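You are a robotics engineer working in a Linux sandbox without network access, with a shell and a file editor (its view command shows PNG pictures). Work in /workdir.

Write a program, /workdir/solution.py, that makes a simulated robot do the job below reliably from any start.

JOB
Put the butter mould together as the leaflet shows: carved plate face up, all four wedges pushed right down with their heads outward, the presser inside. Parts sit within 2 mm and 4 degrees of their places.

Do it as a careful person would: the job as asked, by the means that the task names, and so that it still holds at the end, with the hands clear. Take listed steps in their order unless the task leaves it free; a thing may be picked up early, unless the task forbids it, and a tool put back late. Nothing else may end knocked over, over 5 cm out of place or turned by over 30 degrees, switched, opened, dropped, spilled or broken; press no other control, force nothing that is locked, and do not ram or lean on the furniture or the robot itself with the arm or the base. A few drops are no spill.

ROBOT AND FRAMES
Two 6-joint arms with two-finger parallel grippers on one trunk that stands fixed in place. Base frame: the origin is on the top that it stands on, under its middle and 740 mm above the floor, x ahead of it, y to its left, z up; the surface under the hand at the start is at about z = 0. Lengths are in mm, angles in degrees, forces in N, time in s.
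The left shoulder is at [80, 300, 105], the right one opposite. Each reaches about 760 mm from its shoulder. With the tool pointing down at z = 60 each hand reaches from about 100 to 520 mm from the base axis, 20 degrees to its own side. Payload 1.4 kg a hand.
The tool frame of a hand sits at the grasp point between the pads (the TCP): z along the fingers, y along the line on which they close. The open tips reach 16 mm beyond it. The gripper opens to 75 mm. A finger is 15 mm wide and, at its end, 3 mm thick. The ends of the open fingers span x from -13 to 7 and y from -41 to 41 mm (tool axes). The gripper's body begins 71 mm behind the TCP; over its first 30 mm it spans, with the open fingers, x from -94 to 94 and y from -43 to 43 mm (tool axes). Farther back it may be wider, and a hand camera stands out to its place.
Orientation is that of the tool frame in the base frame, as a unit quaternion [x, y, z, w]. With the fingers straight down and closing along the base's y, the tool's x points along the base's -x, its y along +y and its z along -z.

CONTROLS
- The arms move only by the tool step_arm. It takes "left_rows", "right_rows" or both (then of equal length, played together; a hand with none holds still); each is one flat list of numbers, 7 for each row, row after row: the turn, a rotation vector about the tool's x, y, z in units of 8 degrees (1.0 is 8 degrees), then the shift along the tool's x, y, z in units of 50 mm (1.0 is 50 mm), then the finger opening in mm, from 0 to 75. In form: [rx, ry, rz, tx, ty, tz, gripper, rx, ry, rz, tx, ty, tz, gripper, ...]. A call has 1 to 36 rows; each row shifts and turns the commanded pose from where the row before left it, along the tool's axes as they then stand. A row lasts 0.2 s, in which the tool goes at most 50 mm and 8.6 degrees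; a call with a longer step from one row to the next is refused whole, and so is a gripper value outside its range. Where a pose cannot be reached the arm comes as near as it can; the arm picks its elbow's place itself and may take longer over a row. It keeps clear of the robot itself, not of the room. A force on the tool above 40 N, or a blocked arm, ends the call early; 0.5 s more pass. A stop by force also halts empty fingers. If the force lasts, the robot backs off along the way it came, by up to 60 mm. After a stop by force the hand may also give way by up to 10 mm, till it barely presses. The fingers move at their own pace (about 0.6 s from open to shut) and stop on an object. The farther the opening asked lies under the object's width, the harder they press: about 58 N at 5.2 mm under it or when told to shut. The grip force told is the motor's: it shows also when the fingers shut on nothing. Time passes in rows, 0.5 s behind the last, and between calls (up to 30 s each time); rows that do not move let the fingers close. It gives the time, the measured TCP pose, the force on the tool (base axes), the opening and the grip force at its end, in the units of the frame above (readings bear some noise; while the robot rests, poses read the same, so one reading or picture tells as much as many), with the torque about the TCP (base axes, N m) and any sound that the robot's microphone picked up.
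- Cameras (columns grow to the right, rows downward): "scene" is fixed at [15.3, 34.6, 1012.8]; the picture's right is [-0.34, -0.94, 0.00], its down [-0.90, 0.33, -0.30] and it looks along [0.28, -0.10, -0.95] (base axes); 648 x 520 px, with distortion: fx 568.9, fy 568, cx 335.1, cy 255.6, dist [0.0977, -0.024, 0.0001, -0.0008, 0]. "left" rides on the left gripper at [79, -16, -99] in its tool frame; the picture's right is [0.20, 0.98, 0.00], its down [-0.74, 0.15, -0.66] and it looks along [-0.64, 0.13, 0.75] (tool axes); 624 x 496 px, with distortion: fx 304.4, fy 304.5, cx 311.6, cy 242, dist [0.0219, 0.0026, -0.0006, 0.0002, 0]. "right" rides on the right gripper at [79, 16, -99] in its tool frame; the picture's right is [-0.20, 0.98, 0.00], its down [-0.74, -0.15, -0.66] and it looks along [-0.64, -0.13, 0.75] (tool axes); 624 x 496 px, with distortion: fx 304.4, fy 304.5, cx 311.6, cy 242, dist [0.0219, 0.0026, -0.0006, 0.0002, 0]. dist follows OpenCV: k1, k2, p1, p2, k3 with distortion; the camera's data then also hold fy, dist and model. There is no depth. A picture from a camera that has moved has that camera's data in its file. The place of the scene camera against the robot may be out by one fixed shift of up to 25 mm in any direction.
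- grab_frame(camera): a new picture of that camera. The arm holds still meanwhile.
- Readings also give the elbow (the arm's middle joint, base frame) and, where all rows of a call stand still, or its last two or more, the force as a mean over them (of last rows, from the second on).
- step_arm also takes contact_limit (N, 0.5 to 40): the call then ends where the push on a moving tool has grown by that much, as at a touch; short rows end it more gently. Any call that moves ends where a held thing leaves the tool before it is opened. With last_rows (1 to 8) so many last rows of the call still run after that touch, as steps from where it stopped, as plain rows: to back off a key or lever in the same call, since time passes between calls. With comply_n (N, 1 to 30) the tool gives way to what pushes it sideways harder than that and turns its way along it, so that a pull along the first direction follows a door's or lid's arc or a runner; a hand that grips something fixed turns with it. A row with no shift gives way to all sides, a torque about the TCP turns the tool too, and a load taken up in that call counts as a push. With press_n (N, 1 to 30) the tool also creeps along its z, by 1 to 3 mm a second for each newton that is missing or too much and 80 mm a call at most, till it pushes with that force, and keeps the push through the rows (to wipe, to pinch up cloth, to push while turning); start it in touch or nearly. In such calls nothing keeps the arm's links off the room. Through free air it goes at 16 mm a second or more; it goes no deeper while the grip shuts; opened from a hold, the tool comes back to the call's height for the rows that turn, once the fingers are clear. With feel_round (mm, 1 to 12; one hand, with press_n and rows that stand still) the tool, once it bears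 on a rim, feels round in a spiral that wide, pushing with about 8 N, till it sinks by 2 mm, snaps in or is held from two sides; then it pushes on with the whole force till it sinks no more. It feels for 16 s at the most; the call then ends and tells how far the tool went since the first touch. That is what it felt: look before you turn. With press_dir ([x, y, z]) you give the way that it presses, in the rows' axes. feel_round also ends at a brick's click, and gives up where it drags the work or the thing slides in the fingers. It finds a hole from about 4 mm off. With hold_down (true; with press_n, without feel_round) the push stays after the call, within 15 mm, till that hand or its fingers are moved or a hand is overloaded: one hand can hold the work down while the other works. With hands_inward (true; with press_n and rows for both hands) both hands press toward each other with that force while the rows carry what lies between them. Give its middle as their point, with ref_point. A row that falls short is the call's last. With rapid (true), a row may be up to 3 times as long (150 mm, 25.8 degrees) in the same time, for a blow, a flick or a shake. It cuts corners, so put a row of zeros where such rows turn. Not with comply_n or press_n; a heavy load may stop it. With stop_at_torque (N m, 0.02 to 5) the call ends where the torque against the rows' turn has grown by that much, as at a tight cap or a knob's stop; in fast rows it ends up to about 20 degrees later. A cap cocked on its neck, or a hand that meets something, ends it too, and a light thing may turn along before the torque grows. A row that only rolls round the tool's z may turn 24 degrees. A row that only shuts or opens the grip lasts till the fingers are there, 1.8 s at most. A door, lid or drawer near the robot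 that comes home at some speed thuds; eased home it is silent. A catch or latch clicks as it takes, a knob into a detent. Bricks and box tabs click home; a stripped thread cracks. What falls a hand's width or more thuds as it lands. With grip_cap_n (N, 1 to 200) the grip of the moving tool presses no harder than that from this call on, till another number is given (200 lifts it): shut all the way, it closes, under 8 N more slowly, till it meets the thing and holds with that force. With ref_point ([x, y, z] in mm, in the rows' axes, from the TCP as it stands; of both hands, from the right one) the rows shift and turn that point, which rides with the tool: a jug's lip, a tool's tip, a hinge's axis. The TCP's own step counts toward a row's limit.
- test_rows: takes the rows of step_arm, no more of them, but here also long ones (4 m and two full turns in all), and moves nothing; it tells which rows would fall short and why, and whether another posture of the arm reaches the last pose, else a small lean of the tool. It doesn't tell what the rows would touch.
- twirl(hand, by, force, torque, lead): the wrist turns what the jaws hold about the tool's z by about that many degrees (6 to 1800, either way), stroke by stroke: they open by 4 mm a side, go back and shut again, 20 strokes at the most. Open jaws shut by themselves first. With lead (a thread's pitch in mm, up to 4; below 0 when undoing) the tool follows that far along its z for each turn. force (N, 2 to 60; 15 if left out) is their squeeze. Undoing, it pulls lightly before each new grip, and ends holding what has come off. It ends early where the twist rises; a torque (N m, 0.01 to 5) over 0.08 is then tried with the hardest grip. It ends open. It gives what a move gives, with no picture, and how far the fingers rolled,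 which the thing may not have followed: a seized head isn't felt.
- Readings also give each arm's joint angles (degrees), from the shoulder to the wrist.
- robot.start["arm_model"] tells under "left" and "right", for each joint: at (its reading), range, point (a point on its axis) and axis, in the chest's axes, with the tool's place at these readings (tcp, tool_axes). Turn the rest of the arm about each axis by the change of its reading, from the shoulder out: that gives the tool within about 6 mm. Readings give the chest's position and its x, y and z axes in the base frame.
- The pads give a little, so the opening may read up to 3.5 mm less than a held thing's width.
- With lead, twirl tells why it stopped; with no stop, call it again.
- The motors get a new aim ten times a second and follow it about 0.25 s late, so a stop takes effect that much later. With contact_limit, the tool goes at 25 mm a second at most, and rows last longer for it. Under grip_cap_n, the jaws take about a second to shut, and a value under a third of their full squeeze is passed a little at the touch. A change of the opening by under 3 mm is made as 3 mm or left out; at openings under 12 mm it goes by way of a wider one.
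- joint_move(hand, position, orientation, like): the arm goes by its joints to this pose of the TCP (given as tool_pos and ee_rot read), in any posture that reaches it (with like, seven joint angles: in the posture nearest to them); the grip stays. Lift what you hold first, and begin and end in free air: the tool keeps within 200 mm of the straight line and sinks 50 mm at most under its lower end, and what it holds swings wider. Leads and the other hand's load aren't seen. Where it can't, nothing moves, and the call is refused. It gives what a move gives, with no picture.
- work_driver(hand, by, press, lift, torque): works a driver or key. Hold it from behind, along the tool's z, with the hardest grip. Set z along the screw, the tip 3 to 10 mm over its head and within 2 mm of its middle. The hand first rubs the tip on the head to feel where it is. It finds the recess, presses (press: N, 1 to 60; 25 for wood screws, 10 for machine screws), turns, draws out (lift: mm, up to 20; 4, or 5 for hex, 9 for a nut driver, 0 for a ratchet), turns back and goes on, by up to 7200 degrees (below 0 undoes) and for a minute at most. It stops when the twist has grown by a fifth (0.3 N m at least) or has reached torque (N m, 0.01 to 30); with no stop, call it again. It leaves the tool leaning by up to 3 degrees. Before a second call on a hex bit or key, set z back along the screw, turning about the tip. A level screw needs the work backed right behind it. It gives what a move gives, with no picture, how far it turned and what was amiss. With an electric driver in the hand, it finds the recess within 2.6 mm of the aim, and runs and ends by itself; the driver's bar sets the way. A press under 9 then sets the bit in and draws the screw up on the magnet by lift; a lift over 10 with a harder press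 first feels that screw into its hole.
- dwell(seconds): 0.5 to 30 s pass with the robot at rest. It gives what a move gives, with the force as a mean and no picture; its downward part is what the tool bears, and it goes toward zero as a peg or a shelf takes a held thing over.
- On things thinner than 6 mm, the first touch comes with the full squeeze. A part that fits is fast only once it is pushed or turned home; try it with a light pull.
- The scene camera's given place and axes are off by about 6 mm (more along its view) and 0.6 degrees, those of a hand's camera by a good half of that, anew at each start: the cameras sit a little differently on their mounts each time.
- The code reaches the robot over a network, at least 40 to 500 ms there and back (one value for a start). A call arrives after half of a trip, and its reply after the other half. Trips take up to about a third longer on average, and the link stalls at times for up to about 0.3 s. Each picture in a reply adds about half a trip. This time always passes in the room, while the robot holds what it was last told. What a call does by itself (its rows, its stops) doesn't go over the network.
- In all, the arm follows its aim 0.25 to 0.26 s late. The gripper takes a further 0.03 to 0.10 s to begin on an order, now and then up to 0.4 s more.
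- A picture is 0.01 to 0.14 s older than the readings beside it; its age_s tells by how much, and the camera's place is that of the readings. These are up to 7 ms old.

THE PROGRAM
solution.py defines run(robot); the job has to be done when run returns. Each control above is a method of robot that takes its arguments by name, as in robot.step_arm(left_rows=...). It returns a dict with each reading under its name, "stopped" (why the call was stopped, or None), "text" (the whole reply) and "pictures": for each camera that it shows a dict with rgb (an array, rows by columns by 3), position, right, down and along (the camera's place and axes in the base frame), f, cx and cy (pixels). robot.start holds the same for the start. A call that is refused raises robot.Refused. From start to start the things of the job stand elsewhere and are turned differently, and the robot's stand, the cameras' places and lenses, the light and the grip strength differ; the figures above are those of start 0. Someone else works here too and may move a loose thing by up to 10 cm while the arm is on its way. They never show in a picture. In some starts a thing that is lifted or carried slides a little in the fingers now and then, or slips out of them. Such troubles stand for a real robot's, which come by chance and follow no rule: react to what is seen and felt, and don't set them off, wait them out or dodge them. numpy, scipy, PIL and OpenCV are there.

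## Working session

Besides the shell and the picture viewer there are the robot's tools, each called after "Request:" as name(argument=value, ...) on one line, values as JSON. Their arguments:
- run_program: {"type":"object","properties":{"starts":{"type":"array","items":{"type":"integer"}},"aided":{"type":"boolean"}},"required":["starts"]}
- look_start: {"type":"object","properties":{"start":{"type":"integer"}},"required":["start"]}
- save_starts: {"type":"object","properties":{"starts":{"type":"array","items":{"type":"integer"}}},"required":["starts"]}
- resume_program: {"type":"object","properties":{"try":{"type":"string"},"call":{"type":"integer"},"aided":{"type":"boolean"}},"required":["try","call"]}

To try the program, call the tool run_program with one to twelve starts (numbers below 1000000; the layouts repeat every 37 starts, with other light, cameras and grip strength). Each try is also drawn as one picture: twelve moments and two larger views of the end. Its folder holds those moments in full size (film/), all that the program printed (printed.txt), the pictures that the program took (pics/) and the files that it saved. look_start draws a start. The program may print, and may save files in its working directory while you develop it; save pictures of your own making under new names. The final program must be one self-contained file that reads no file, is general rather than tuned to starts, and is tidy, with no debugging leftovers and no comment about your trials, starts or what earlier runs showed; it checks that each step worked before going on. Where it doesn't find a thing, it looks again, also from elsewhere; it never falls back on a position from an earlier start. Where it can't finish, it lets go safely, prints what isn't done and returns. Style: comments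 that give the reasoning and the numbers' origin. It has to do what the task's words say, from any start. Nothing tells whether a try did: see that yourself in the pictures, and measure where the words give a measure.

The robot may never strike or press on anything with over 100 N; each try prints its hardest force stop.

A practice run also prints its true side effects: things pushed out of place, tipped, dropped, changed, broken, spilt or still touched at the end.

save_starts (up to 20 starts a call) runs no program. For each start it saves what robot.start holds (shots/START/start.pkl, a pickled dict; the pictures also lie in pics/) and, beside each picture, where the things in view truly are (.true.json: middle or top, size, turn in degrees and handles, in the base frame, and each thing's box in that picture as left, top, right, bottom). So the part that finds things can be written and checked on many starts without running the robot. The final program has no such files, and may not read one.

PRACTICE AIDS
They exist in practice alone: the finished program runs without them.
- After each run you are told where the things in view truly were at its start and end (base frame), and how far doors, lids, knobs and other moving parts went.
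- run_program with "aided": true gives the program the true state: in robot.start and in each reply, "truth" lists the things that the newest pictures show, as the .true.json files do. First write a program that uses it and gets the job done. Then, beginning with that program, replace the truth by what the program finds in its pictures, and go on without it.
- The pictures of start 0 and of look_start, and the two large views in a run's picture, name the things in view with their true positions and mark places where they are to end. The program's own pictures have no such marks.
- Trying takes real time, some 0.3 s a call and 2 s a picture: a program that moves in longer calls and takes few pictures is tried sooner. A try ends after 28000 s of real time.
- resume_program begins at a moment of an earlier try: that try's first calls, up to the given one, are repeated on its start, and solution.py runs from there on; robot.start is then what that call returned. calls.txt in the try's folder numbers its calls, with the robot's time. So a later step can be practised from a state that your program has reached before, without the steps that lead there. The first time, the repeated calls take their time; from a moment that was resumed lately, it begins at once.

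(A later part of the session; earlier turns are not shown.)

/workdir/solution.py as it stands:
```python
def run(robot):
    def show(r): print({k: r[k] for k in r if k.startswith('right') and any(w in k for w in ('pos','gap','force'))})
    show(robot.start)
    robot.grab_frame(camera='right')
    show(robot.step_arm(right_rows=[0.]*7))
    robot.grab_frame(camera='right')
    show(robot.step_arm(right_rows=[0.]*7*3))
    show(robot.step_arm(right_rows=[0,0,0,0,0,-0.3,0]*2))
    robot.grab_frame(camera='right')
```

View /workdir/v/m.jpg

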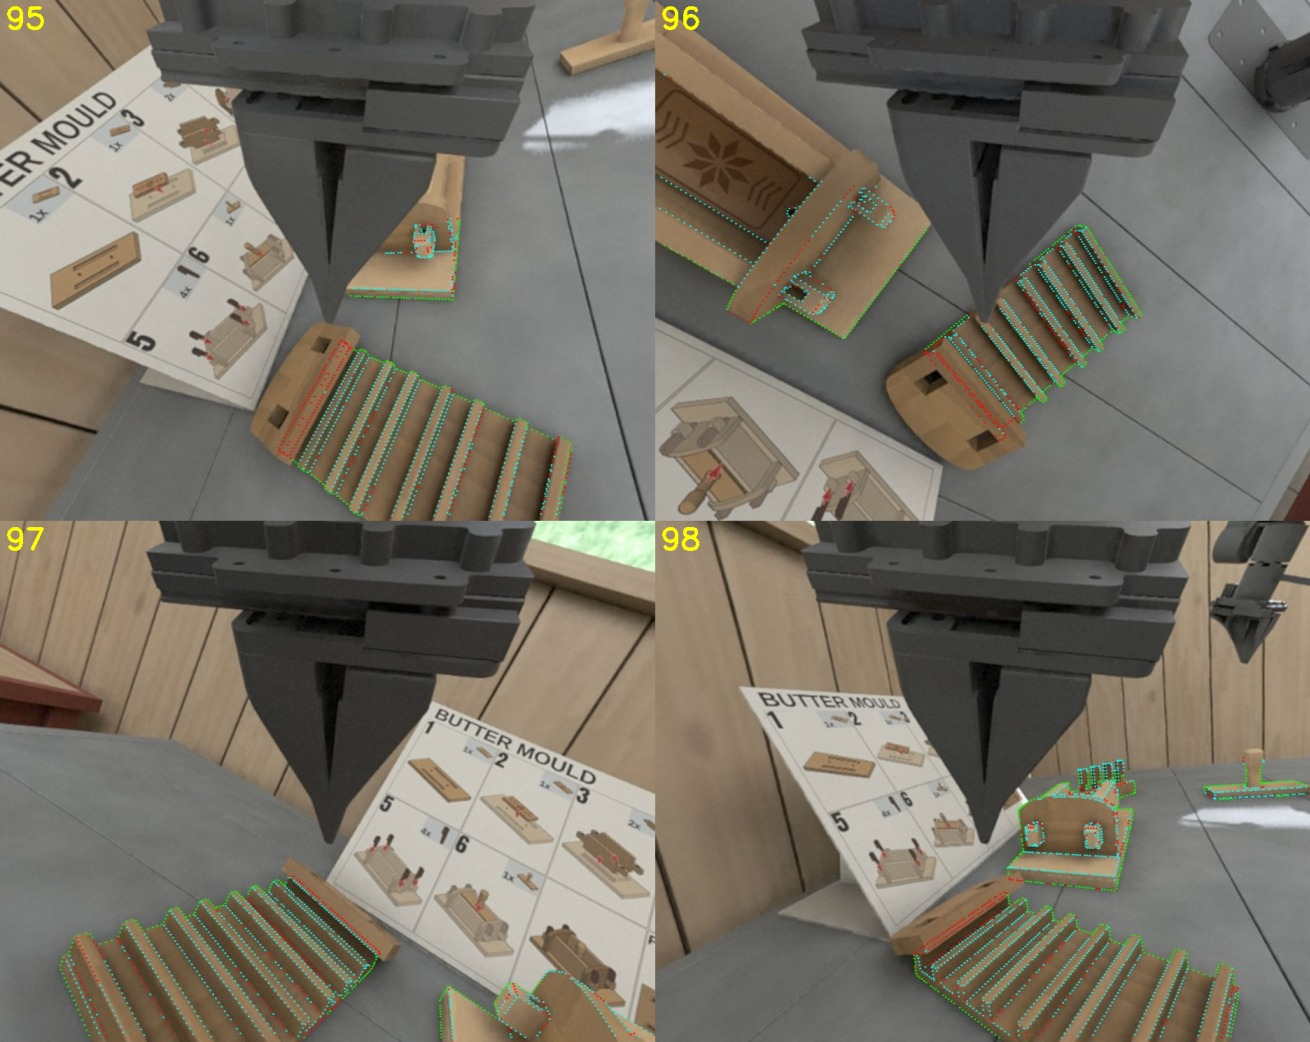

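```bash
cd /workdir; ls; wc -l dev/src/*; cat dev/build.py
```

```text
dev
look000.jpg
look001.jpg
look002.jpg
look003.jpg
look004.jpg
look005.jpg
look006.jpg
look007.jpg
look008.jpg
look009.jpg
look010.jpg
look011.jpg
look012.jpg
look013.jpg
look014.jpg
look015.jpg
look016.jpg
look017.jpg
look018.jpg
look019.jpg
look020.jpg
look021.jpg
look022.jpg
look023.jpg
look024.jpg
look025.jpg
look026.jpg
look027.jpg
look028.jpg
look029.jpg
look030.jpg
look031.jpg
look032.jpg
look033.jpg
look034.jpg
look035.jpg
look036.jpg
look037.jpg
look038.jpg
look039.jpg
look040.jpg
look041.jpg
look042.jpg
look043.jpg
pics
runs
shots
solution.py
start0
v
   172 dev/src/10_geometry.py
   109 dev/src/15_shapes.py
    53 dev/src/20_kinematics.py
   235 dev/src/30_vision.py
    81 dev/src/35_woodmap.py
   119 dev/src/37_space.py
   115 dev/src/40_world.py
   178 dev/src/50_hand.py
   447 dev/src/60_bench.py
   393 dev/src/70_plan.py
   404 dev/src/80_job.py
  2306 total
import glob,sys
s=''.join(open(f).read()+'\n' for f in sorted(glob.glob('/workdir/dev/src/*.py'))).rstrip('\n')+'\n'
while '\n\n\n\n' in s: s=s.replace('\n\n\n\n','\n\n\n')
for f in sys.argv[1:]: s+=open('/workdir/dev/'+f+'.py').read()
compile(s,'solution.py','exec')
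open('/workdir/solution.py','w').write(s)
```

```bash
cd /workdir; cat dev/src/70_plan.py
```

```text
# ---------------------------------------------------------------------------
# Planning: which hand takes which part, how, and to which seat
# ---------------------------------------------------------------------------


class Grip:
    """The tool's pose in a part's frame. Leaning about the closing line is what extends an arm's reach.

    A part that stands on its edge may be tipped by the closing fingers; reach is where they close.
    """

    def __init__(self, pose, width, opening, cost=0.0, tipped=0):
        self.pose, self.width, self.opening, self.cost = pose, width, opening, cost
        self.reach = Grip(rx(tipped) @ pose, width, opening + 10) if tipped else self


def from_above(point, yaws, width, opening, toward_camera=0.0, penalty=0.0, tips=(0,)):
    return [Grip(shift(*point) @ rz(yaw) @ shift(-toward_camera) @ ry(lean) @ DOWN, width, opening,
                 (lean / 20) ** 2 + penalty + abs(tipped) / 2, tipped)
            for yaw in yaws for lean in range(-65, 41, 5) for tipped in tips]


GRIPS = {
    # Off its middle, the plate can be taken from right in front of an arm's foot.
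    "plate": [grip for x in (0, -40, 40) for grip in from_above((x, 0, TIP + 1.5), (0, 180), 56, 75, 0, abs(x) / 8)],
    # Held 15 mm off its middle, a side shows its near tenon to the camera.
    "side": from_above((0, 0, 60), (0, 180), 15, 32, 15, tips=(0, -6, 6)),
    "end": from_above((0, 0, 66), (0, 180), 14, 30, 5, tips=(0, -6, 6)),
    "wedge": from_above((10, 0, 70), (0, 180), 7, 25) + from_above((9.8, 0, 70), (90, 270), 20, 33, penalty=1),
    "presser": from_above((0, 0, 74), range(0, 360, 15), 28, 55),
    # A leaning hand clears the wedges only near the block's end.
    "block": from_above((0, 0, 24), (0, 180), 44, 66) + from_above((0, 0, 24), (0, 180), 44, 66, 45, 1),
}


def pinches(points, closing, width, opening, penalty=0.0):
    """Grips from all round that close on these points along the y axis of the turn closing; deep ones are firmer."""
    return [Grip(shift(*point) @ closing @ rz(half) @ ry(angle) @ shift(z=depth - TIP), width, opening,
                 penalty + 6 / (2 + depth))
            for point in points for half in (0, 180) for angle in range(5, 360, 10) for depth in (0, 2, 5, 10)]


# Ways to take a part that has fallen; the other hand then takes it over. The
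# penalties grow with the leverage that the part's weight has on the pads.
LENGTHWISE, THROUGH, UPRIGHT = rz(90), np.eye(4), rx(90)
PICKS = {
    "plate": pinches([(s * 45, 0, 5.5) for s in BOTH], THROUGH, 56, 75)
    + pinches([(s * 63, 0, 5.5) for s in BOTH], UPRIGHT, 11, 28),
    "side": pinches([(s * 40, 0, 35) for s in BOTH], UPRIGHT, 70, 75, 3)
    + pinches([(s * 81, 0, 35.2) for s in BOTH], UPRIGHT, 24, 40, 5)
    + pinches([(x, 0, z) for x in (-60, 0, 60) for z in (7, 63)], THROUGH, 15, 27, 2),
    # The mortises take the fingertips.
    "end": pinches([(0, 0, 30)], LENGTHWISE, 56.8, 67)
    + pinches([(s * 52.3, 0, 30) for s in BOTH], LENGTHWISE, 15.4, 26, 3)
    + pinches([(x, 0, z) for x in (-53, 0, 53) for z in (7, 69 - x * x / 180)], THROUGH, 14, 26, 2),
    # The shaft tapers by 6.8 degrees.
    "wedge": pinches([(5.2, 0, 26)], ry(3.4) @ LENGTHWISE, 10.4, 24) + pinches([(5.2, 0, 26)], THROUGH, 7, 22)
    + pinches([(9.8, 0, 56)], LENGTHWISE, 19.6, 33) + pinches([(9.8, 0, 56)], THROUGH, 7, 22),
    "presser": pinches([(s * 45, 0, 7) for s in BOTH], THROUGH, 56, 75)
    + pinches([(s * 62, 0, 7) for s in BOTH], UPRIGHT, 14, 30),
    "block": [],
}


def fingertips_on(point):
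    """Poses in which the shut fingers' lowest edge touches a point."""
    edge = FINGER_POINTS * (1, 0, 1)
    pushes = from_above(point, (0, 90, 180, 270), 0, 0)
    for push in pushes:
        points = apply(push.pose, edge)
        push.pose = shift(*point - points[points[:, 2] < points[:, 2].min() + 0.5].mean(0)) @ push.pose
    return pushes


PUSHES = fingertips_on((8, 0, 74))
# How far a part must rise, without turning, to come free of where it stands.
LIFT = {"plate": 15, "side": 18, "end": 18, "wedge": 30, "presser": 15, "block": 15}


class Seat:
    """A place for a part, on a holder or on the table (None).

    poses: one, or two where the part fits either way round. From there, hover is
    the shift at which it is free of all else, and gate the shift just short of the
    first touch. rim is the height of the last edge that it must get past, and last
    the height at which it is let go.
    """

    def __init__(self, kind, holder, poses, hover, gate, rim=0.0, last=0.0):
        self.kind, self.holder, self.poses, self.rim, self.last = kind, holder, poses, rim, last
        self.hover, self.gate = np.array(hover, float), np.array(gate, float)

    def frame(self):
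        return self.holder.pose() if self.holder else np.eye(4)

    def way_in(self, pose):
        return [self.frame() @ shift(*step) @ pose for step in (self.hover, self.gate, (0, 0, self.last))]


def mould_seats(board):
    """The leaflet's steps in order, each with its seats."""
    def either_way(x, y, z, yaw=0):
        return [shift(x, y, z) @ rz(yaw + half) for half in (0, 180)]

    # The wedge's head comes to rest on the tenon, and its back against the end. It is
    # let go 15 mm early, because leaning fingers would meet the end's top.
    wedge_z = GROOVE_FLOOR + TENON_TOP - 37.8
    return [
        [Seat("plate", board, either_way(0, 0, BOARD_TOP), (0, 0, 18), (0, 0, 12), 5)],
        [Seat("side", board, either_way(0, y * SIDE_Y, GROOVE_FLOOR), (0, 4 * y, 22), (0, y, 9), 5) for y in BOTH],
        [Seat("end", board, either_way(x * 77, 0, BOARD_TOP, 90), (x * 50, 0, 10), (x * 45, 0, 2)) for x in BOTH],
        [Seat("wedge", board, [shift(x * 85, y * SIDE_Y, wedge_z) @ rz(90 - 90 * x)], (x * 6, 0, 46), (x, 0, 42),
              37.8, 15) for x in BOTH for y in BOTH],
        [Seat("presser", board, either_way(0, 0, PLATE_TOP), (0, 0, 73), (0, 0, 69), 54)]]


def table_seat(thing, pose):
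    return Seat(thing.kind, None, [pose], (0, 0, 25), (0, 0, 8))


class Plan:
    """A hand's grip on a part, and the seat and pose to take it to; without a seat it is only picked up."""

    def __init__(self, cost, hand, part, grip, seat=None, pose=None):
        self.cost, self.hand, self.part, self.grip, self.seat, self.pose = cost, hand, part, grip, seat, pose

    def tool(self, step):
        """Where the tool must be for the held part to be at its seat, moved by step in the holder's axes."""
        return self.seat.frame() @ step @ self.pose @ inv(self.part.values[self.part])

    def miss(self):
        """The part's shift and turn from its seat, in the holder's axes."""
        pose = inv(self.seat.frame()) @ self.part.pose()
        return np.r_[pose[:3, 3] - self.pose[:3, 3], vector_of(pose @ inv(self.pose))[3:]]

    def begun(self):
        """Whether the part is somewhere between its seat's gate and the seat."""
        miss, gate = self.miss(), self.seat.gate
        along = np.clip(miss[:3] @ gate / (gate @ gate), 0, 0.92)
        return norm(miss[:3] - along * gate) < 5 and norm(miss[3:]) < 10

    def done(self):
        """Whether the part is in its seat, as far as pictures tell; they show heights less well."""
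        miss, seat = self.miss(), self.seat
        return norm(miss[:2]) < 2 + seat.last / 5 and miss[2] < 2 + seat.rim / 10 + seat.last and norm(miss[3:]) < 4


def grips_for(part):
    if part.held:
        return [Grip(inv(part.values[part]), part.grip.width, min(part.grip.width + 14, 75))]
    return GRIPS[part.kind]


def strain(bench, part, poses, grips=None):
    """A cost for each hand and grip with the part at all these poses: high near a joint's limit."""
    tools = np.array(poses)[..., None, :, :] @ np.array([grip.pose for grip in grips or grips_for(part)])
    rooms = np.stack([hand.joints(tools)[1] for hand in bench.hands], -2).min(0)
    return np.where(rooms > (0.5 if part.held else 3), 12 / np.maximum(rooms, 0.5), np.inf)


def access(bench, part, poses, ignore=(), grips=None):
    """The strain, but infinite where the open hand would touch something on the last of its way."""
    costs, grips = strain(bench, part, poses, grips), grips or grips_for(part)
    slack = 2 if part.held else 0   # a part that is held already must go where it can
    for h, g in zip(*np.nonzero(np.isfinite(costs))):
        tools, points = np.array(poses) @ grips[g].pose, bench.hands[h].points(grips[g].opening)
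        points = np.vstack([apply(tool, points) for tool in tools]
                           + [apply(tools[-1], points) + height * way_off(tools[-1]) for height in (8, 18, 30)])
        if abs(tools[-1][2, 1]) > 0.85 or points[:, 2].min() < 0.5 - slack or trespasses(bench.hands[h], points) \
                or bench.clearance(points, ignore, 3.0) < 2 - slack:
            costs[h, g] = np.inf
    return costs


def taking(bench, part, grips=None):
    if part.root.held:
        return np.array([[0.0 if hand is part.parent else np.inf] for hand in bench.hands])
    here, grips = part.pose(), grips or GRIPS[part.kind]
    reaches = [grip.reach for grip in grips]
    lifted = strain(bench, part, [shift(z=LIFT[part.kind]) @ here], reaches)
    return np.maximum(access(bench, part, [here], (), reaches), lifted) + [grip.cost for grip in grips]


def placing(bench, part, seat, grips=None):
    return np.array([access(bench, part, seat.way_in(pose), bench.group(part), grips) for pose in seat.poses])


def cheapest(bench, part, seat, costs):
    p, h, g = np.unravel_index(costs.argmin(), costs.shape)
    return Plan(costs[p, h, g], bench.hands[h], part, grips_for(part)[g], seat, seat.poses[p])


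def free_spots(bench, thing, rest):
    """Poses on the table, between the arms and short of the leaflet, with room for the thing."""
    points = np.vstack([apply(rest @ inv(thing.pose()) @ member.pose(), member.solid.points[::4])
                        for member in bench.group(thing)])
    # A part that has fallen needs room for a hand all round it.
    fallen = [other.pose()[:2, 3] for other in bench.obstacles([thing]) if other.fallen]
    spots = [shift(x, y) @ rz(yaw) for x in range(190, 400, 40) for y in range(-400, 401, 40)
             if all(norm(place - (x, y)) > 200 for place in fallen) for yaw in range(0, 360, 15)]
    return np.array([spot @ rest for spot in spots if apply(spot, points)[:, 0].max() < AHEAD - 40
                     and bench.clearance(apply(spot, points), bench.group(thing), 30) > 25]).reshape(-1, 4, 4)


def detour(bench, mover, part, seats, rest=np.eye(4)):
    """A move to a spot on the table from which the part can reach the seats, or None.

    The mover is the part itself, or the block in which it stands.
    """
    spots, take = free_spots(bench, mover, rest), taking(bench, mover)
    costs = (strain(bench, mover, [spots, shift(z=25) @ spots]) + take).min((1, 2), initial=np.inf)
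    spots, costs = spots[np.isfinite(costs)], costs[np.isfinite(costs)]
    costs += np.linalg.norm(spots[:, :2, 3] - mover.pose()[:2, 3], axis=1) / 200
    if seats and len(spots):
        # What comes next is judged as if the hand had let go.
        before, parent = bench.belief.state(), mover.parent
        there = spots @ inv(mover.pose()) @ part.pose()
        bench.put(mover, None, shift(z=-500), 0)
        again = strain(bench, part, [there, shift(z=LIFT[part.kind]) @ there])
        again += [grip.cost for grip in GRIPS[part.kind]]
        onward = np.array([(again + placing(bench, part, seat).min(0)).min((1, 2)) for seat in seats])
        mover.parent = parent
        bench.belief.restore(before)
        # Serving one seat matters most; failing that, a spot where the next grip is easy helps.
        costs += np.minimum(onward.min(0), 50 + again.min((1, 2))) + np.minimum(onward, 25).sum(0) * (mover is not part)
    for spot in spots[np.argsort(costs)[:40]]:
        seat = table_seat(mover, spot)
        plan = cheapest(bench, mover, seat, take + placing(bench, mover, seat))
        if np.isfinite(plan.cost):
            return plan
    return None


def putting_down(bench, part, seats=()):
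    """A move that puts a held part on the table: as it would rest there, or else as it hangs under the hand."""
    hanging = shift(z=-apply(DOWN, bench.moving_points(part.parent))[:, 2].min()) @ DOWN @ bench.values[part]
    for rest in [rest @ rz(half) for half in (0, 180) for rest in RESTS[part.kind]] + [hanging]:
        if plan := detour(bench, part, part, seats, rest):
            return plan
    raise Setback(f"the {part.kind} can't be put down")


def direct_plan(bench, parts, seats):
    """The easiest move to a seat. Like parts go to whichever seats leave the easiest moves for all of them."""
    takes = [taking(bench, part) for part in parts]
    places = [placing(bench, parts[0], seat) for seat in seats]
    plans = [[cheapest(bench, part, seat, take + place) for seat, place in zip(seats, places)]
             for part, take in zip(parts, takes)]
    choices = [[row[k] for row, k in zip(plans, order)]
               for order in itertools.permutations(range(len(seats)), len(parts))]
    plan = min(min(choices, key=lambda choice: sum(min(plan.cost, 50) for plan in choice)), key=lambda plan: plan.cost)
    return plan if np.isfinite(plan.cost) else None


# ---------------------------------------------------------------------------
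# Planning for a part that has to change hands
# ---------------------------------------------------------------------------

STAND_OFF = 60.0   # how far back along its fingers a hand waits


class Handover:
    """The part's pose in the air between the arms, and the grip with which the other hand takes it there."""

    def __init__(self, cost, hand, part, grip, pose):
        self.cost, self.hand, self.part, self.grip, self.pose = cost, hand, part, grip, pose


def meeting_poses(part, safe):
    """Poses turned every way, midway between the arms and over the safe height."""
    random = np.random.default_rng(0)
    poses = np.tile(np.eye(4), (40000, 1, 1))
    poses[:, :3, :3] = Rotation.from_quat(random.standard_normal((len(poses), 4))).as_matrix()
    poses[:, :3, 3] = random.uniform((240, -70, 160), (400, 70, 340), (len(poses), 3))
    poses = poses @ shift(*-part.solid.middle)
    return poses[(poses[:, 2, :3] @ part.solid.corners.T).min(1) + poses[:, 2, 3] > safe]


def way_to_meeting(hand, tool):
    """The joints' path from the parking place to where a hand waits short of a pose."""
    return np.linspace(parked(hand), hand.joints(tool @ shift(z=-STAND_OFF))[0], 40)


def apart(points, others):
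    return cKDTree(points).query(others, distance_upper_bound=50)[0].min()


def handover(bench, giver, part, held, wishes):
    """The best way to pass a part, held with that grip, to the other hand; wishes are (cost, grip) for that hand."""
    taker, safe = bench.other(giver), bench.safe_height()
    # Margins shrink once the part is held, so that what was planned stays possible with the grip as it came out.
    margin = 0.5 if part.held else 1.0

    def rooms(hand, tools):
        """How far the joints stay from their limits, where the wrist is on its own side and over the work."""
        wrists = tools[:, :3, 3] - 200 * tools[:, :3, 2]
        return np.minimum(hand.joints(tools)[1], hand.joints(tools @ shift(z=-STAND_OFF))[1]) \
            * (SIGN[hand.side] * wrists[:, 1] > 60 + 10 * margin) * (wrists[:, 2] > safe + 50)

    def swept(hand, grip):
        return np.vstack([apply(grip.pose @ shift(z=-back), hand.points(grip.opening)) for back in (0, 15, 35, 60)])

    def arrives(hand, grip, pose, others):
        path = way_to_meeting(hand, pose @ grip.pose)[::3]
        points = np.vstack([apply(hand.pose(q=q), hand.points(grip.opening)) for q in path])
        return points[:, 2].min() > safe and in_free_air(hand, points) \
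            and apart(apply(pose, others), points) > 25 * margin

    poses, options = meeting_poses(part, safe), []
    room = rooms(giver, poses @ held.pose)
    poses, room = poses[room > 8 * margin], room[room > 8 * margin]
    for cost, grip in sorted(wishes, key=lambda wish: wish[0]):
        if options and cost > min(option.cost for option in options):
            break
        if apart(swept(giver, held), swept(taker, grip)) < 10 * margin:
            continue
        both = np.minimum(room, rooms(taker, poses @ grip.pose))
        for k in np.argsort(-both)[:int(8 / margin ** 2)]:
            if both[k] > 8 * margin and all(
                    arrives(hand, one, poses[k], np.vstack([part.solid.points, swept(bench.other(hand), other)]))
                    for hand, one, other in ((giver, held, grip), (taker, grip, held))):
                options.append(Handover(cost + 40 / both[k], taker, part, grip, poses[k]))
                break
    return min(options, key=lambda option: option.cost, default=None)


def wishes_for(bench, part, seats):
    """For each hand, (cost, grip) for the grips in which it would be of use to get a part."""
    grips = [grip for grip in GRIPS[part.kind] if grip.reach is grip]
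    costs = np.min([placing(bench, part, seat, grips).min(0) for seat in seats], 0)
    if part.kind == "wedge":
        # A wedge can't be stood on the table; it may have to change hands twice.
        spare = [(40, grip) for grip in PICKS["wedge"] if grip.cost < 1 and grip.width < 15 and grip.pose[2, 3] < 35]
    else:
        spare, costs = [], np.minimum(costs, 25)
    return {hand: [(cost + grip.cost, grip) for cost, grip in zip(row, grips) if np.isfinite(cost)] + spare
            for hand, row in zip(bench.hands, costs)}


def picking(bench, part, seats):
    """The best way to pick a part up, if possible such that the other hand can take it over; or None."""
    if not PICKS[part.kind]:
        return None
    grips, wishes = PICKS[part.kind], wishes_for(bench, part, seats)
    costs, plans = taking(bench, part, grips), []
    for h, g in zip(*np.unravel_index(np.argsort(costs, None)[:60], costs.shape)):
        hand = bench.hands[h]
        if not np.isfinite(costs[h, g]) or len(plans) > 7:
            break
        if not any(plan.hand is hand and norm(plan.grip.pose - grips[g].pose) < 8 for plan in plans):
            onward = handover(bench, hand, part, grips[g], wishes[bench.other(hand)])
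            plans.append(Plan(costs[h, g] + (onward.cost if onward else 100), hand, part, grips[g]))
    return min(plans, key=lambda plan: plan.cost, default=None)


def plan_for(bench, parts, seats):
    """A move for one of these like parts: to a seat, to a better spot, into a hand or into the other; or None."""
    part, plan = parts[0], None
    if not (part.held and part.grip in PICKS[part.kind]):
        mover = bench.block if part.parent is bench.block and not part.fallen else part
        plan = direct_plan(bench, parts, seats) or (mover.kind != "wedge" and detour(bench, mover, part, seats))
    if not plan and part.held:
        wishes = wishes_for(bench, part, seats)[bench.other(part.parent)]
        return handover(bench, part.parent, part, grips_for(part)[0], wishes) or putting_down(bench, part, seats)
    return plan or picking(bench, part, seats)


def clearing(bench, part):
    """A move that takes the nearest neighbour out of the way of the hand that wants a part, or None."""
    points = apply(part.pose(), part.solid.points)
    gaps = {thing: apart(points, apply(thing.pose(), thing.solid.points)) for thing in bench.obstacles([part])
            if thing.kind not in ("board", "rack", "wedge") and thing.parent is not bench.board}
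    moves = (detour(bench, thing, thing, []) for thing in sorted(gaps, key=gaps.get) if gaps[thing] < 50)
    return next(filter(None, moves), None)


def next_plan(bench, parts, seats):
    """The next move of a step: a held part first, then one that is part way in, then one that has fallen."""
    held = [part for part in parts if part.held]
    for part, seat in itertools.product([] if held else parts, seats):
        for pose in seat.poses:
            if seat.holder and Plan(0, None, part, None, seat, pose).begun():
                costs = taking(bench, part) + access(bench, part, [seat.frame() @ pose], [part])
                h, g = np.unravel_index(costs.argmin(), costs.shape)
                if np.isfinite(costs[h, g]):
                    return Plan(costs[h, g], bench.hands[h], part, GRIPS[part.kind][g], seat, pose)
    groups = [[part] for part in parts if part.fallen] + [[part for part in parts if not part.fallen]]
    moves = itertools.chain((plan_for(bench, group, seats) for group in ([held] if held else groups) if group),
                            (clearing(bench, part) for part in parts if not held))
    if plan := next(filter(None, moves), None):
        return plan
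    raise Setback(f"no hand can move the {parts[0].kind}")
```

```bash
cd /workdir; cat dev/src/80_job.py
```

```text
# ---------------------------------------------------------------------------
# Handling one part
# ---------------------------------------------------------------------------

# The doubt about a part's pose between the pads just after the grip (mm, degrees).
IN_HAND = np.array([0.8, 0.5, 0.6, 1.0, 0.8, 0.8])
# How far a seated part can lie off its place, by the play of its joint; the presser has twice as much.
PLAY = np.array([0.6, 0.6, 0.15, 0.4, 0.3, 0.4])
PRESS = 4.0  # mm beyond a touch; the soft arm then presses with about 1 N for each


def watch(bench, hand, *things):
    """Looks, and breaks off if one of these things is not where it should be."""
    verdicts = bench.look(hand)
    for thing in filter(None, things):
        if not thing.known or verdicts.get(thing) is False and thing.root is thing:
            raise Setback(f"the {thing.kind} is not where it was")
    return verdicts


def approach(bench, hand, part, grip):
    """Brings the hand down to a pose on a part, looking on the way."""
    planned = part.pose()
    hand.opening = grip.opening
    bench.go_above(hand, planned @ grip.pose)
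    # First the fingertips are still over the part, then they are round it.
    for height in (OVER, 5):
        watch(bench, hand, part)
        if norm((part.pose() - planned)[:3, 3]) > 25:
            raise Setback(f"the {part.kind} has been moved")
        hand.sink(part.pose() @ grip.pose, height, settle=height == 5)
    watch(bench, hand, part)
    hand.move(part.pose() @ grip.pose, speed=CREEP, shaking=True)


def close_on(bench, hand, part, grip):
    error = vector_of(inv(hand.pose()) @ part.pose() @ grip.reach.pose)
    hand.grip(0)
    # The pads give, so the opening reads up to 3.5 mm less than the part is wide.
    if not -4 < hand.gap - grip.width < 2.5:
        hand.grip(grip.opening)
        if not part.held:
            part.forget()
        raise Setback(f"the fingers missed the {part.kind}")
    if part.taken_from is None:
        part.taken_from = part.pose()
    # The pads centre the part and square it up; only its error along them remains.
    bench.put(part, hand, pose_of(error * [1, 0, 1, 0, 1, 0]) @ inv(grip.pose), IN_HAND)
    hand.load, hand.load_gap, part.seat, part.grip = part, hand.gap, None, grip


def grasp(bench, plan):
    approach(bench, plan.hand, plan.part, plan.grip.reach)
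    close_on(bench, plan.hand, plan.part, plan.grip)


def take(bench, plan):
    hand, part, holder = plan.hand, plan.part, plan.part.parent
    grasp(bench, plan)
    start = eased = hand.pose()
    if part.kind == "wedge" and holder and not part.fallen:
        # A wedge that is drawn along one wall of its slot can jam there and lift the block.
        mouth = part.pose() @ shift(5, 0, 24)
        eased = mouth @ ry(-2) @ inv(mouth) @ start
    hand.move(eased, shift(*LIFT[part.kind] * way_off(start)) @ eased, speed=2 * CREEP, shaking=True)
    if holder:
        bench.belief.loosen(holder, flat(1.5, 0.7))
    watch(bench, hand, part)


def hand_over(bench, plan):
    """Holds the part out between the arms, takes it with the other hand, and withdraws the first."""
    taker, giver, part = plan.hand, plan.part.parent, plan.part
    bench.park(taker)
    bench.cross(giver, giver.joints(plan.pose @ inv(bench.values[part]))[0], settle=True)
    bench.look(giver)
    taker.opening = plan.grip.opening
    try:
        taker.follow(way_to_meeting(taker, part.pose() @ plan.grip.pose), FAST / 2, settle=True)
        for back in (OVER, 5, 0):
            if bench.look(taker).get(part) is False:
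                raise Setback(f"the {part.kind} is not where the other hand should hold it")
            taker.move(part.pose() @ plan.grip.pose @ shift(z=-back), settle=back > 0, shaking=back == 0)
        opening = part.grip.opening
        close_on(bench, taker, part, plan.grip)
        giver.load = None
        giver.grip(opening)
    finally:
        leaving = giver if taker.load else taker
        tool = leaving.pose()
        leaving.move(tool @ shift(z=-STAND_OFF))
        leaving.follow(way_to_meeting(leaving, tool)[::-1], FAST / 2)
    watch(bench, taker, part)


def size_up(bench, hand, holder, tool):
    """Where the load will hide the holder, looks at that from a little way off first."""
    over = bench.way_up(hand, tool)[-1]
    best, most, points = None, 2 * bench.sight(hand, over, holder), bench.moving_points(hand)
    for angle in range(0, 360, 30) if most < 700 else ():
        q, room = hand.joints(shift(*apply(rz(angle), (120, 0, 0))) @ hand.pose(q=over))
        if room > 2 and in_free_air(hand, apply(hand.pose(q=q), points)):
            most, best = max((most, best), (bench.sight(hand, q, holder), q), key=lambda option: option[0])
    if best is not None:
        bench.park(bench.other(hand))
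        bench.cross(hand, best, settle=True)
        watch(bench, hand, holder)


def bring(bench, plan):
    """Takes the held part to its seat's gate."""
    hand, seat = plan.hand, plan.seat
    planned = seat.frame()
    if seat.holder:
        size_up(bench, hand, seat.holder, plan.tool(shift(*seat.hover)))
    bench.go_above(hand, plan.tool(shift(*seat.hover)))
    watch(bench, hand, plan.part, seat.holder)
    if norm((seat.frame() - planned)[:3, 3]) > 25:
        raise Setback("the board has been moved")
    hand.sink(plan.tool(shift(*seat.hover)), 0, settle=True)
    watch(bench, hand, plan.part, seat.holder)
    if seat.holder:
        steer(bench, plan, seat.gate, 1.0)


def steer(bench, plan, step, within):
    """Moves the held part to this shift from its seat, looking and correcting till it is within so many mm."""
    for _ in range(3):
        plan.hand.move(plan.tool(shift(*step)), settle=True)
        watch(bench, plan.hand, plan.part, plan.seat.holder)
        miss = plan.miss()
        if norm(miss[:2] - step[:2]) < within and abs(miss[2] - step[2]) < 2 and abs(miss[5]) < 0.6:
            break


def rub(plan, step, reach):
    """Rubs the part to and fro on the rim that it stands on, tipped so that its leading edge can drop in."""
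    centre, goals = shift(*plan.pose[:3, 3]), []
    step = shift(*step[:2], plan.miss()[2] - PRESS)
    # A wedge has millimetres of play along its mortise, so it need only go across.
    for angle in (90, 270) if plan.part.kind == "wedge" else (90, 270, 0, 180, 90):
        tipped = centre @ rz(angle) @ shift(reach) @ ry(1.5) @ rz(-angle) @ inv(centre)
        goals.append(plan.tool(step @ tipped))
    plan.hand.move(*goals, plan.tool(step), speed=CREEP, shaking=True)


def lower_in(bench, plan):
    """Lowers the part in short steps; where one gains nothing, the part stands on a rim."""
    hand, seat = plan.hand, plan.seat
    # Friction on the rim bends the soft wrist by up to 10 mm before the part slides at all.
    reaches = [4, 7, 10, 13]
    # Heights are known to about 2 mm, and matter less once the rim is far behind.
    down = seat.last + 2 + seat.rim / 10
    while (height := plan.miss()[2]) > down:
        goal = max(height - (7 if height > seat.rim - 5 else 15), seat.last or -PRESS)
        step = seat.gate * np.clip(goal / seat.gate[2], 0, 1)
        hand.move(plan.tool(shift(*step[:2], height - 1)), plan.tool(shift(*step[:2], goal)), speed=CREEP, shaking=True)
        if plan.miss()[2] > max(height - 2, down):
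            if not reaches:
                raise Setback(f"the {plan.part.kind} does not go in")
            rub(plan, step, reaches.pop(0))
            bench.belief.loosen(seat.holder, flat(1.0, 0.3))
            watch(bench, hand, plan.part, seat.holder)
        if norm(plan.miss()[:2] - step[:2]) > 6:
            raise Setback(f"the {plan.part.kind} has gone down beside its seat")
    if plan.part.kind == "presser":
        # It has 2 mm of play each way, and only now shows in one picture with the walls round it.
        steer(bench, plan, np.array([0, 0, max(height, 1) + 4]), 0.6)
    if not seat.last:
        hand.move(plan.tool(shift(z=min(height, 3) - PRESS)), speed=CREEP, shaking=True)


def slide_on(bench, plan):
    """Slides an end over both tenons, and then up to the sides' shoulders."""
    hand, out, centre = plan.hand, np.sign(plan.pose[0, 3]), shift(*plan.pose[:3, 3])

    def push(*steps, pitch=0.0):
        hand.move(*(plan.tool(shift(*step) @ centre @ ry(-pitch) @ inv(centre)) for step in steps),
                  speed=CREEP, shaking=True)
        # The board is loose, and the sides rock in their grooves at a touch.
        bench.belief.loosen(bench.board, flat(2.0, 0.7))
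        for side in bench.all("side"):
            bench.belief.loosen(side, np.array([0.3, 0.1, 0.2, 2.5, 0.3, 0.1]))
        watch(bench, hand, plan.part, bench.board)
        return plan.miss()

    # The mortises fit from the board's height to 1.2 mm over it, and a touch tells that height best.
    miss = push((plan.miss()[0], 0, -PRESS))
    level, lag, pitch = miss[2] + 0.6, np.zeros(3), 0.0
    hand.move(plan.tool(shift(miss[0], 0, level)), settle=True)
    # The tenons' tips meet the end at 40 mm, and at 24 they are through.
    for x in (24, 24, -3, -3, -3, -3):
        if x == 24 and out * miss[0] < 33:
            continue
        goal = np.array([out * x, 0, level])
        miss = push(np.array([miss[0] - out, 0, level]) - lag, goal - lag, pitch=pitch)
        if out * miss[0] < 0.8:
            return
        if out * miss[0] > 36 and lag.any():
            raise Setback("the end does not find the tenons")
        # Friction holds the end back and bends the wrist; the next push makes up for both.
        lag += np.clip(0.6 * (miss[:3] - goal), (-5, -1.5, 0), (5, 1.5, 0))
        pitch = np.clip(pitch + 0.8 * miss[4], -4, 4)


def set_down(bench, plan):
    plan.hand.move(plan.tool(shift(*plan.seat.gate)), settle=True)
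    # The arm's errors leave the top's height in doubt by a few millimetres.
    plan.hand.move(plan.tool(shift(z=-PRESS - 2)), speed=CREEP, shaking=True)


def release(bench, plan):
    """Lets go, lifts the hand, and tells whether the part is seen in its place."""
    hand, part, seat = plan.hand, plan.part, plan.seat
    hand.relax()
    hand.load = None
    # A wedge drops its last 15 mm, or may stick on the way.
    doubt = np.array([1.5, 1.5, 2 + seat.last / 3, 1.5, 1.5, 1.5]) if seat.holder else flat(5, 3)
    bench.put(part, seat.holder, plan.pose, doubt)
    hand.grip(min(75, part.grip.width + 14))
    hand.follow(bench.way_up(hand, hand.pose()), SLOW)
    hand.grip(75)
    if bench.look(hand, [part]).get(part) is False and part.known:
        part.forget()
    if not part.known:
        raise Setback(f"the {part.kind} is not where it was put")
    if seat.holder and not plan.done():
        return
    if seat.holder and not seat.last:
        bench.put(part, seat.holder, plan.pose, PLAY * (2 if part.kind == "presser" else 1))
    part.seat = seat


def push_home(bench, wedge, force):
    """Pushes a wedge down with the shut fingertips, and tells whether it is then seen to be right down."""
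    costs = np.maximum(access(bench, wedge, [wedge.pose()], [wedge], PUSHES),
                       strain(bench, wedge, [wedge.pose() @ shift(z=-force)], PUSHES))
    h, g = np.unravel_index((costs + [push.cost for push in PUSHES]).argmin(), costs.shape)
    if not np.isfinite(costs[h, g]):
        raise Setback("no hand can push the wedge")
    hand, plan = bench.hands[h], Plan(0, bench.hands[h], wedge, PUSHES[g], wedge.seat, wedge.seat.poses[0])
    approach(bench, hand, wedge, plan.grip)
    hand.move(bench.board.pose() @ plan.pose @ shift(z=-force) @ plan.grip.pose, speed=CREEP)
    hand.move(shift(z=25) @ hand.pose())
    bench.belief.loosen(wedge, np.array([1, 0.5, 1 + abs(plan.miss()[2]), 1, 1, 1]))
    bench.belief.loosen(bench.board, flat(1.0, 0.3))
    hand.follow(bench.way_up(hand, hand.pose()), 2 * SLOW)
    hand.grip(75)
    verdicts = bench.look(hand, [wedge])
    return wedge.known and verdicts.get(wedge) is not False and plan.miss()[2] < 1.5


def carry(bench, plan):
    if isinstance(plan, Handover):
        hand_over(bench, plan)
    elif not plan.seat:
        take(bench, plan)
    else:
        if not plan.part.held and plan.seat.holder and plan.begun():
            grasp(bench, plan)
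        else:
            if not plan.part.held:
                take(bench, plan)
            bring(bench, plan)
        (set_down if not plan.seat.holder else slide_on if plan.part.kind == "end" else lower_in)(bench, plan)
        release(bench, plan)


def recover(bench, plan):
    """After a setback: draws a held part out of its seat, and lifts the hands."""
    seat = getattr(plan, "seat", None)
    for hand in bench.hands:
        for _ in range(4):
            try:
                if hand.load:
                    hand.grip(0)   # shows whether the fingers still hold anything
                if seat and seat.holder and seat.holder.known and plan.part is hand.load \
                        and norm(plan.miss()[:3]) < norm(seat.gate):
                    hand.move(*(plan.tool(shift(*step)) for step in (seat.gate, seat.hover)),
                              speed=2 * CREEP, shaking=True)
                hand.follow(bench.way_up(hand, hand.pose()), 2 * SLOW)
                break
            except Setback:
                continue


# ---------------------------------------------------------------------------
# The job
# ---------------------------------------------------------------------------

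MOST_MOVES = 70                 # the job takes 14 when all goes well
MOST_REPEATS = 5
PUSH_FORCES = (10, 10, 18, 26)  # N; a wedge that is not down is pushed again, and harder


class Job:
    """The leaflet's steps. What to do next follows from what is seen, so any mishap is simply made good."""

    def __init__(self, robot):
        self.bench = Bench(robot)
        self.steps = mould_seats(self.bench.board)
        self.pushes = dict.fromkeys(self.bench.all("wedge"), 0)
        self.firm = set()   # the wedges that are right down
        self.plan, self.surveyed = None, False

    def carry_out(self, plan):
        self.plan = plan
        carry(self.bench, plan)

    def empty_hands(self, keep=()):
        for hand in self.bench.hands:
            if hand.load and hand.load not in keep:
                self.carry_out(putting_down(self.bench, hand.load))

    def undone(self):
        """The seats of each step that is not complete."""
        self.firm, block = {wedge for wedge in self.firm if wedge.seat}, self.bench.block
        if block.taken_from is not None and self.steps[-1][0].kind != "block":
            self.steps.append([table_seat(block, block.taken_from)])
        return [seats for seats in self.steps if any(
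            part.seat not in seats or part.kind == "wedge" and part not in self.firm
            for part in self.bench.all(seats[0].kind))]

    def inspect(self):
        """Looks at the mould from all sides; a part that is not where it should be loses its seat."""
        bench, presser = self.bench, self.bench.all("presser")[0]
        for _ in range(3):
            bench.search([bench.board])
            bench.hunt(bench.board.pose()[:2, 3])
            # In a corner the presser is 2.4 mm off the middle; 2 are allowed, and four pictures err by up to 0.7.
            if not presser.seat or norm(bench.values[presser][:2, 3]) < 1.3:
                break
            self.carry_out(next_plan(bench, [presser], [presser.seat]))

    def advance(self, seats):
        """Makes one move of a step."""
        bench, self.plan = self.bench, None
        parts = bench.all(seats[0].kind)
        self.empty_hands([part.root for part in parts])
        bench.search([bench.board, *parts])
        for part, seat in itertools.product(parts, seats):
            if seat.holder and not part.seat and not part.held \
                    and any(Plan(0, None, part, None, seat, pose).done() for pose in seat.poses):
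                part.seat = seat
                return
        if waiting := [part for part in parts if part.seat not in seats]:
            self.carry_out(next_plan(bench, waiting, [seat for seat in seats if all(seat is not p.seat for p in parts)]))
            # A fallen part may have leant on what was taken.
            for part in waiting:
                if part.known and part.fallen and not part.held:
                    part.forget()
            return
        wedge = next(part for part in parts if part not in self.firm)
        if self.pushes[wedge] == len(PUSH_FORCES):
            raise Setback("a wedge does not go right down")
        self.pushes[wedge] += 1
        if push_home(bench, wedge, PUSH_FORCES[self.pushes[wedge] - 1]):
            self.firm.add(wedge)

    def work(self):
        """Goes on till the mould is together; returns the reason if it has to give up."""
        trouble, troubles, remedies = "a part does not stay in its place", [], []
        for _ in range(MOST_MOVES):
            try:
                if not self.surveyed:
                    self.bench.search(self.bench.things)
                    self.surveyed = True
                while remedies:
                    remedies.pop(0)()
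                if not self.undone():
                    self.inspect()
                if not self.undone():
                    return None
                self.advance(self.undone()[0])
            except (Setback, np.linalg.LinAlgError) as reason:
                recover(self.bench, self.plan)
                trouble = str(reason)
                troubles.append((trouble, sum(thing.seat is not None for thing in self.bench.things)))
                if (repeats := troubles.count(troubles[-1])) > MOST_REPEATS:
                    break
                # The same trouble at the same stage may mean that an earlier part is out of place, or the grip bad.
                remedies = [self.inspect, self.empty_hands][:repeats - 1]
        return trouble

    def withdraw(self):
        """Puts down whatever is still held, and parks both arms."""
        for hand in self.bench.hands:
            for _ in range(3):
                try:
                    if hand.load:
                        self.carry_out(putting_down(self.bench, hand.load))
                    self.bench.park(hand)
                    break
                except Setback:
                    recover(self.bench, None)


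def run(robot):
    job = Job(robot)
    trouble = job.work()
    job.withdraw()
    if trouble:
        print(f"Not done, because {trouble}. Not in place:", ", ".join(seats[0].kind for seats in job.undone()))
```

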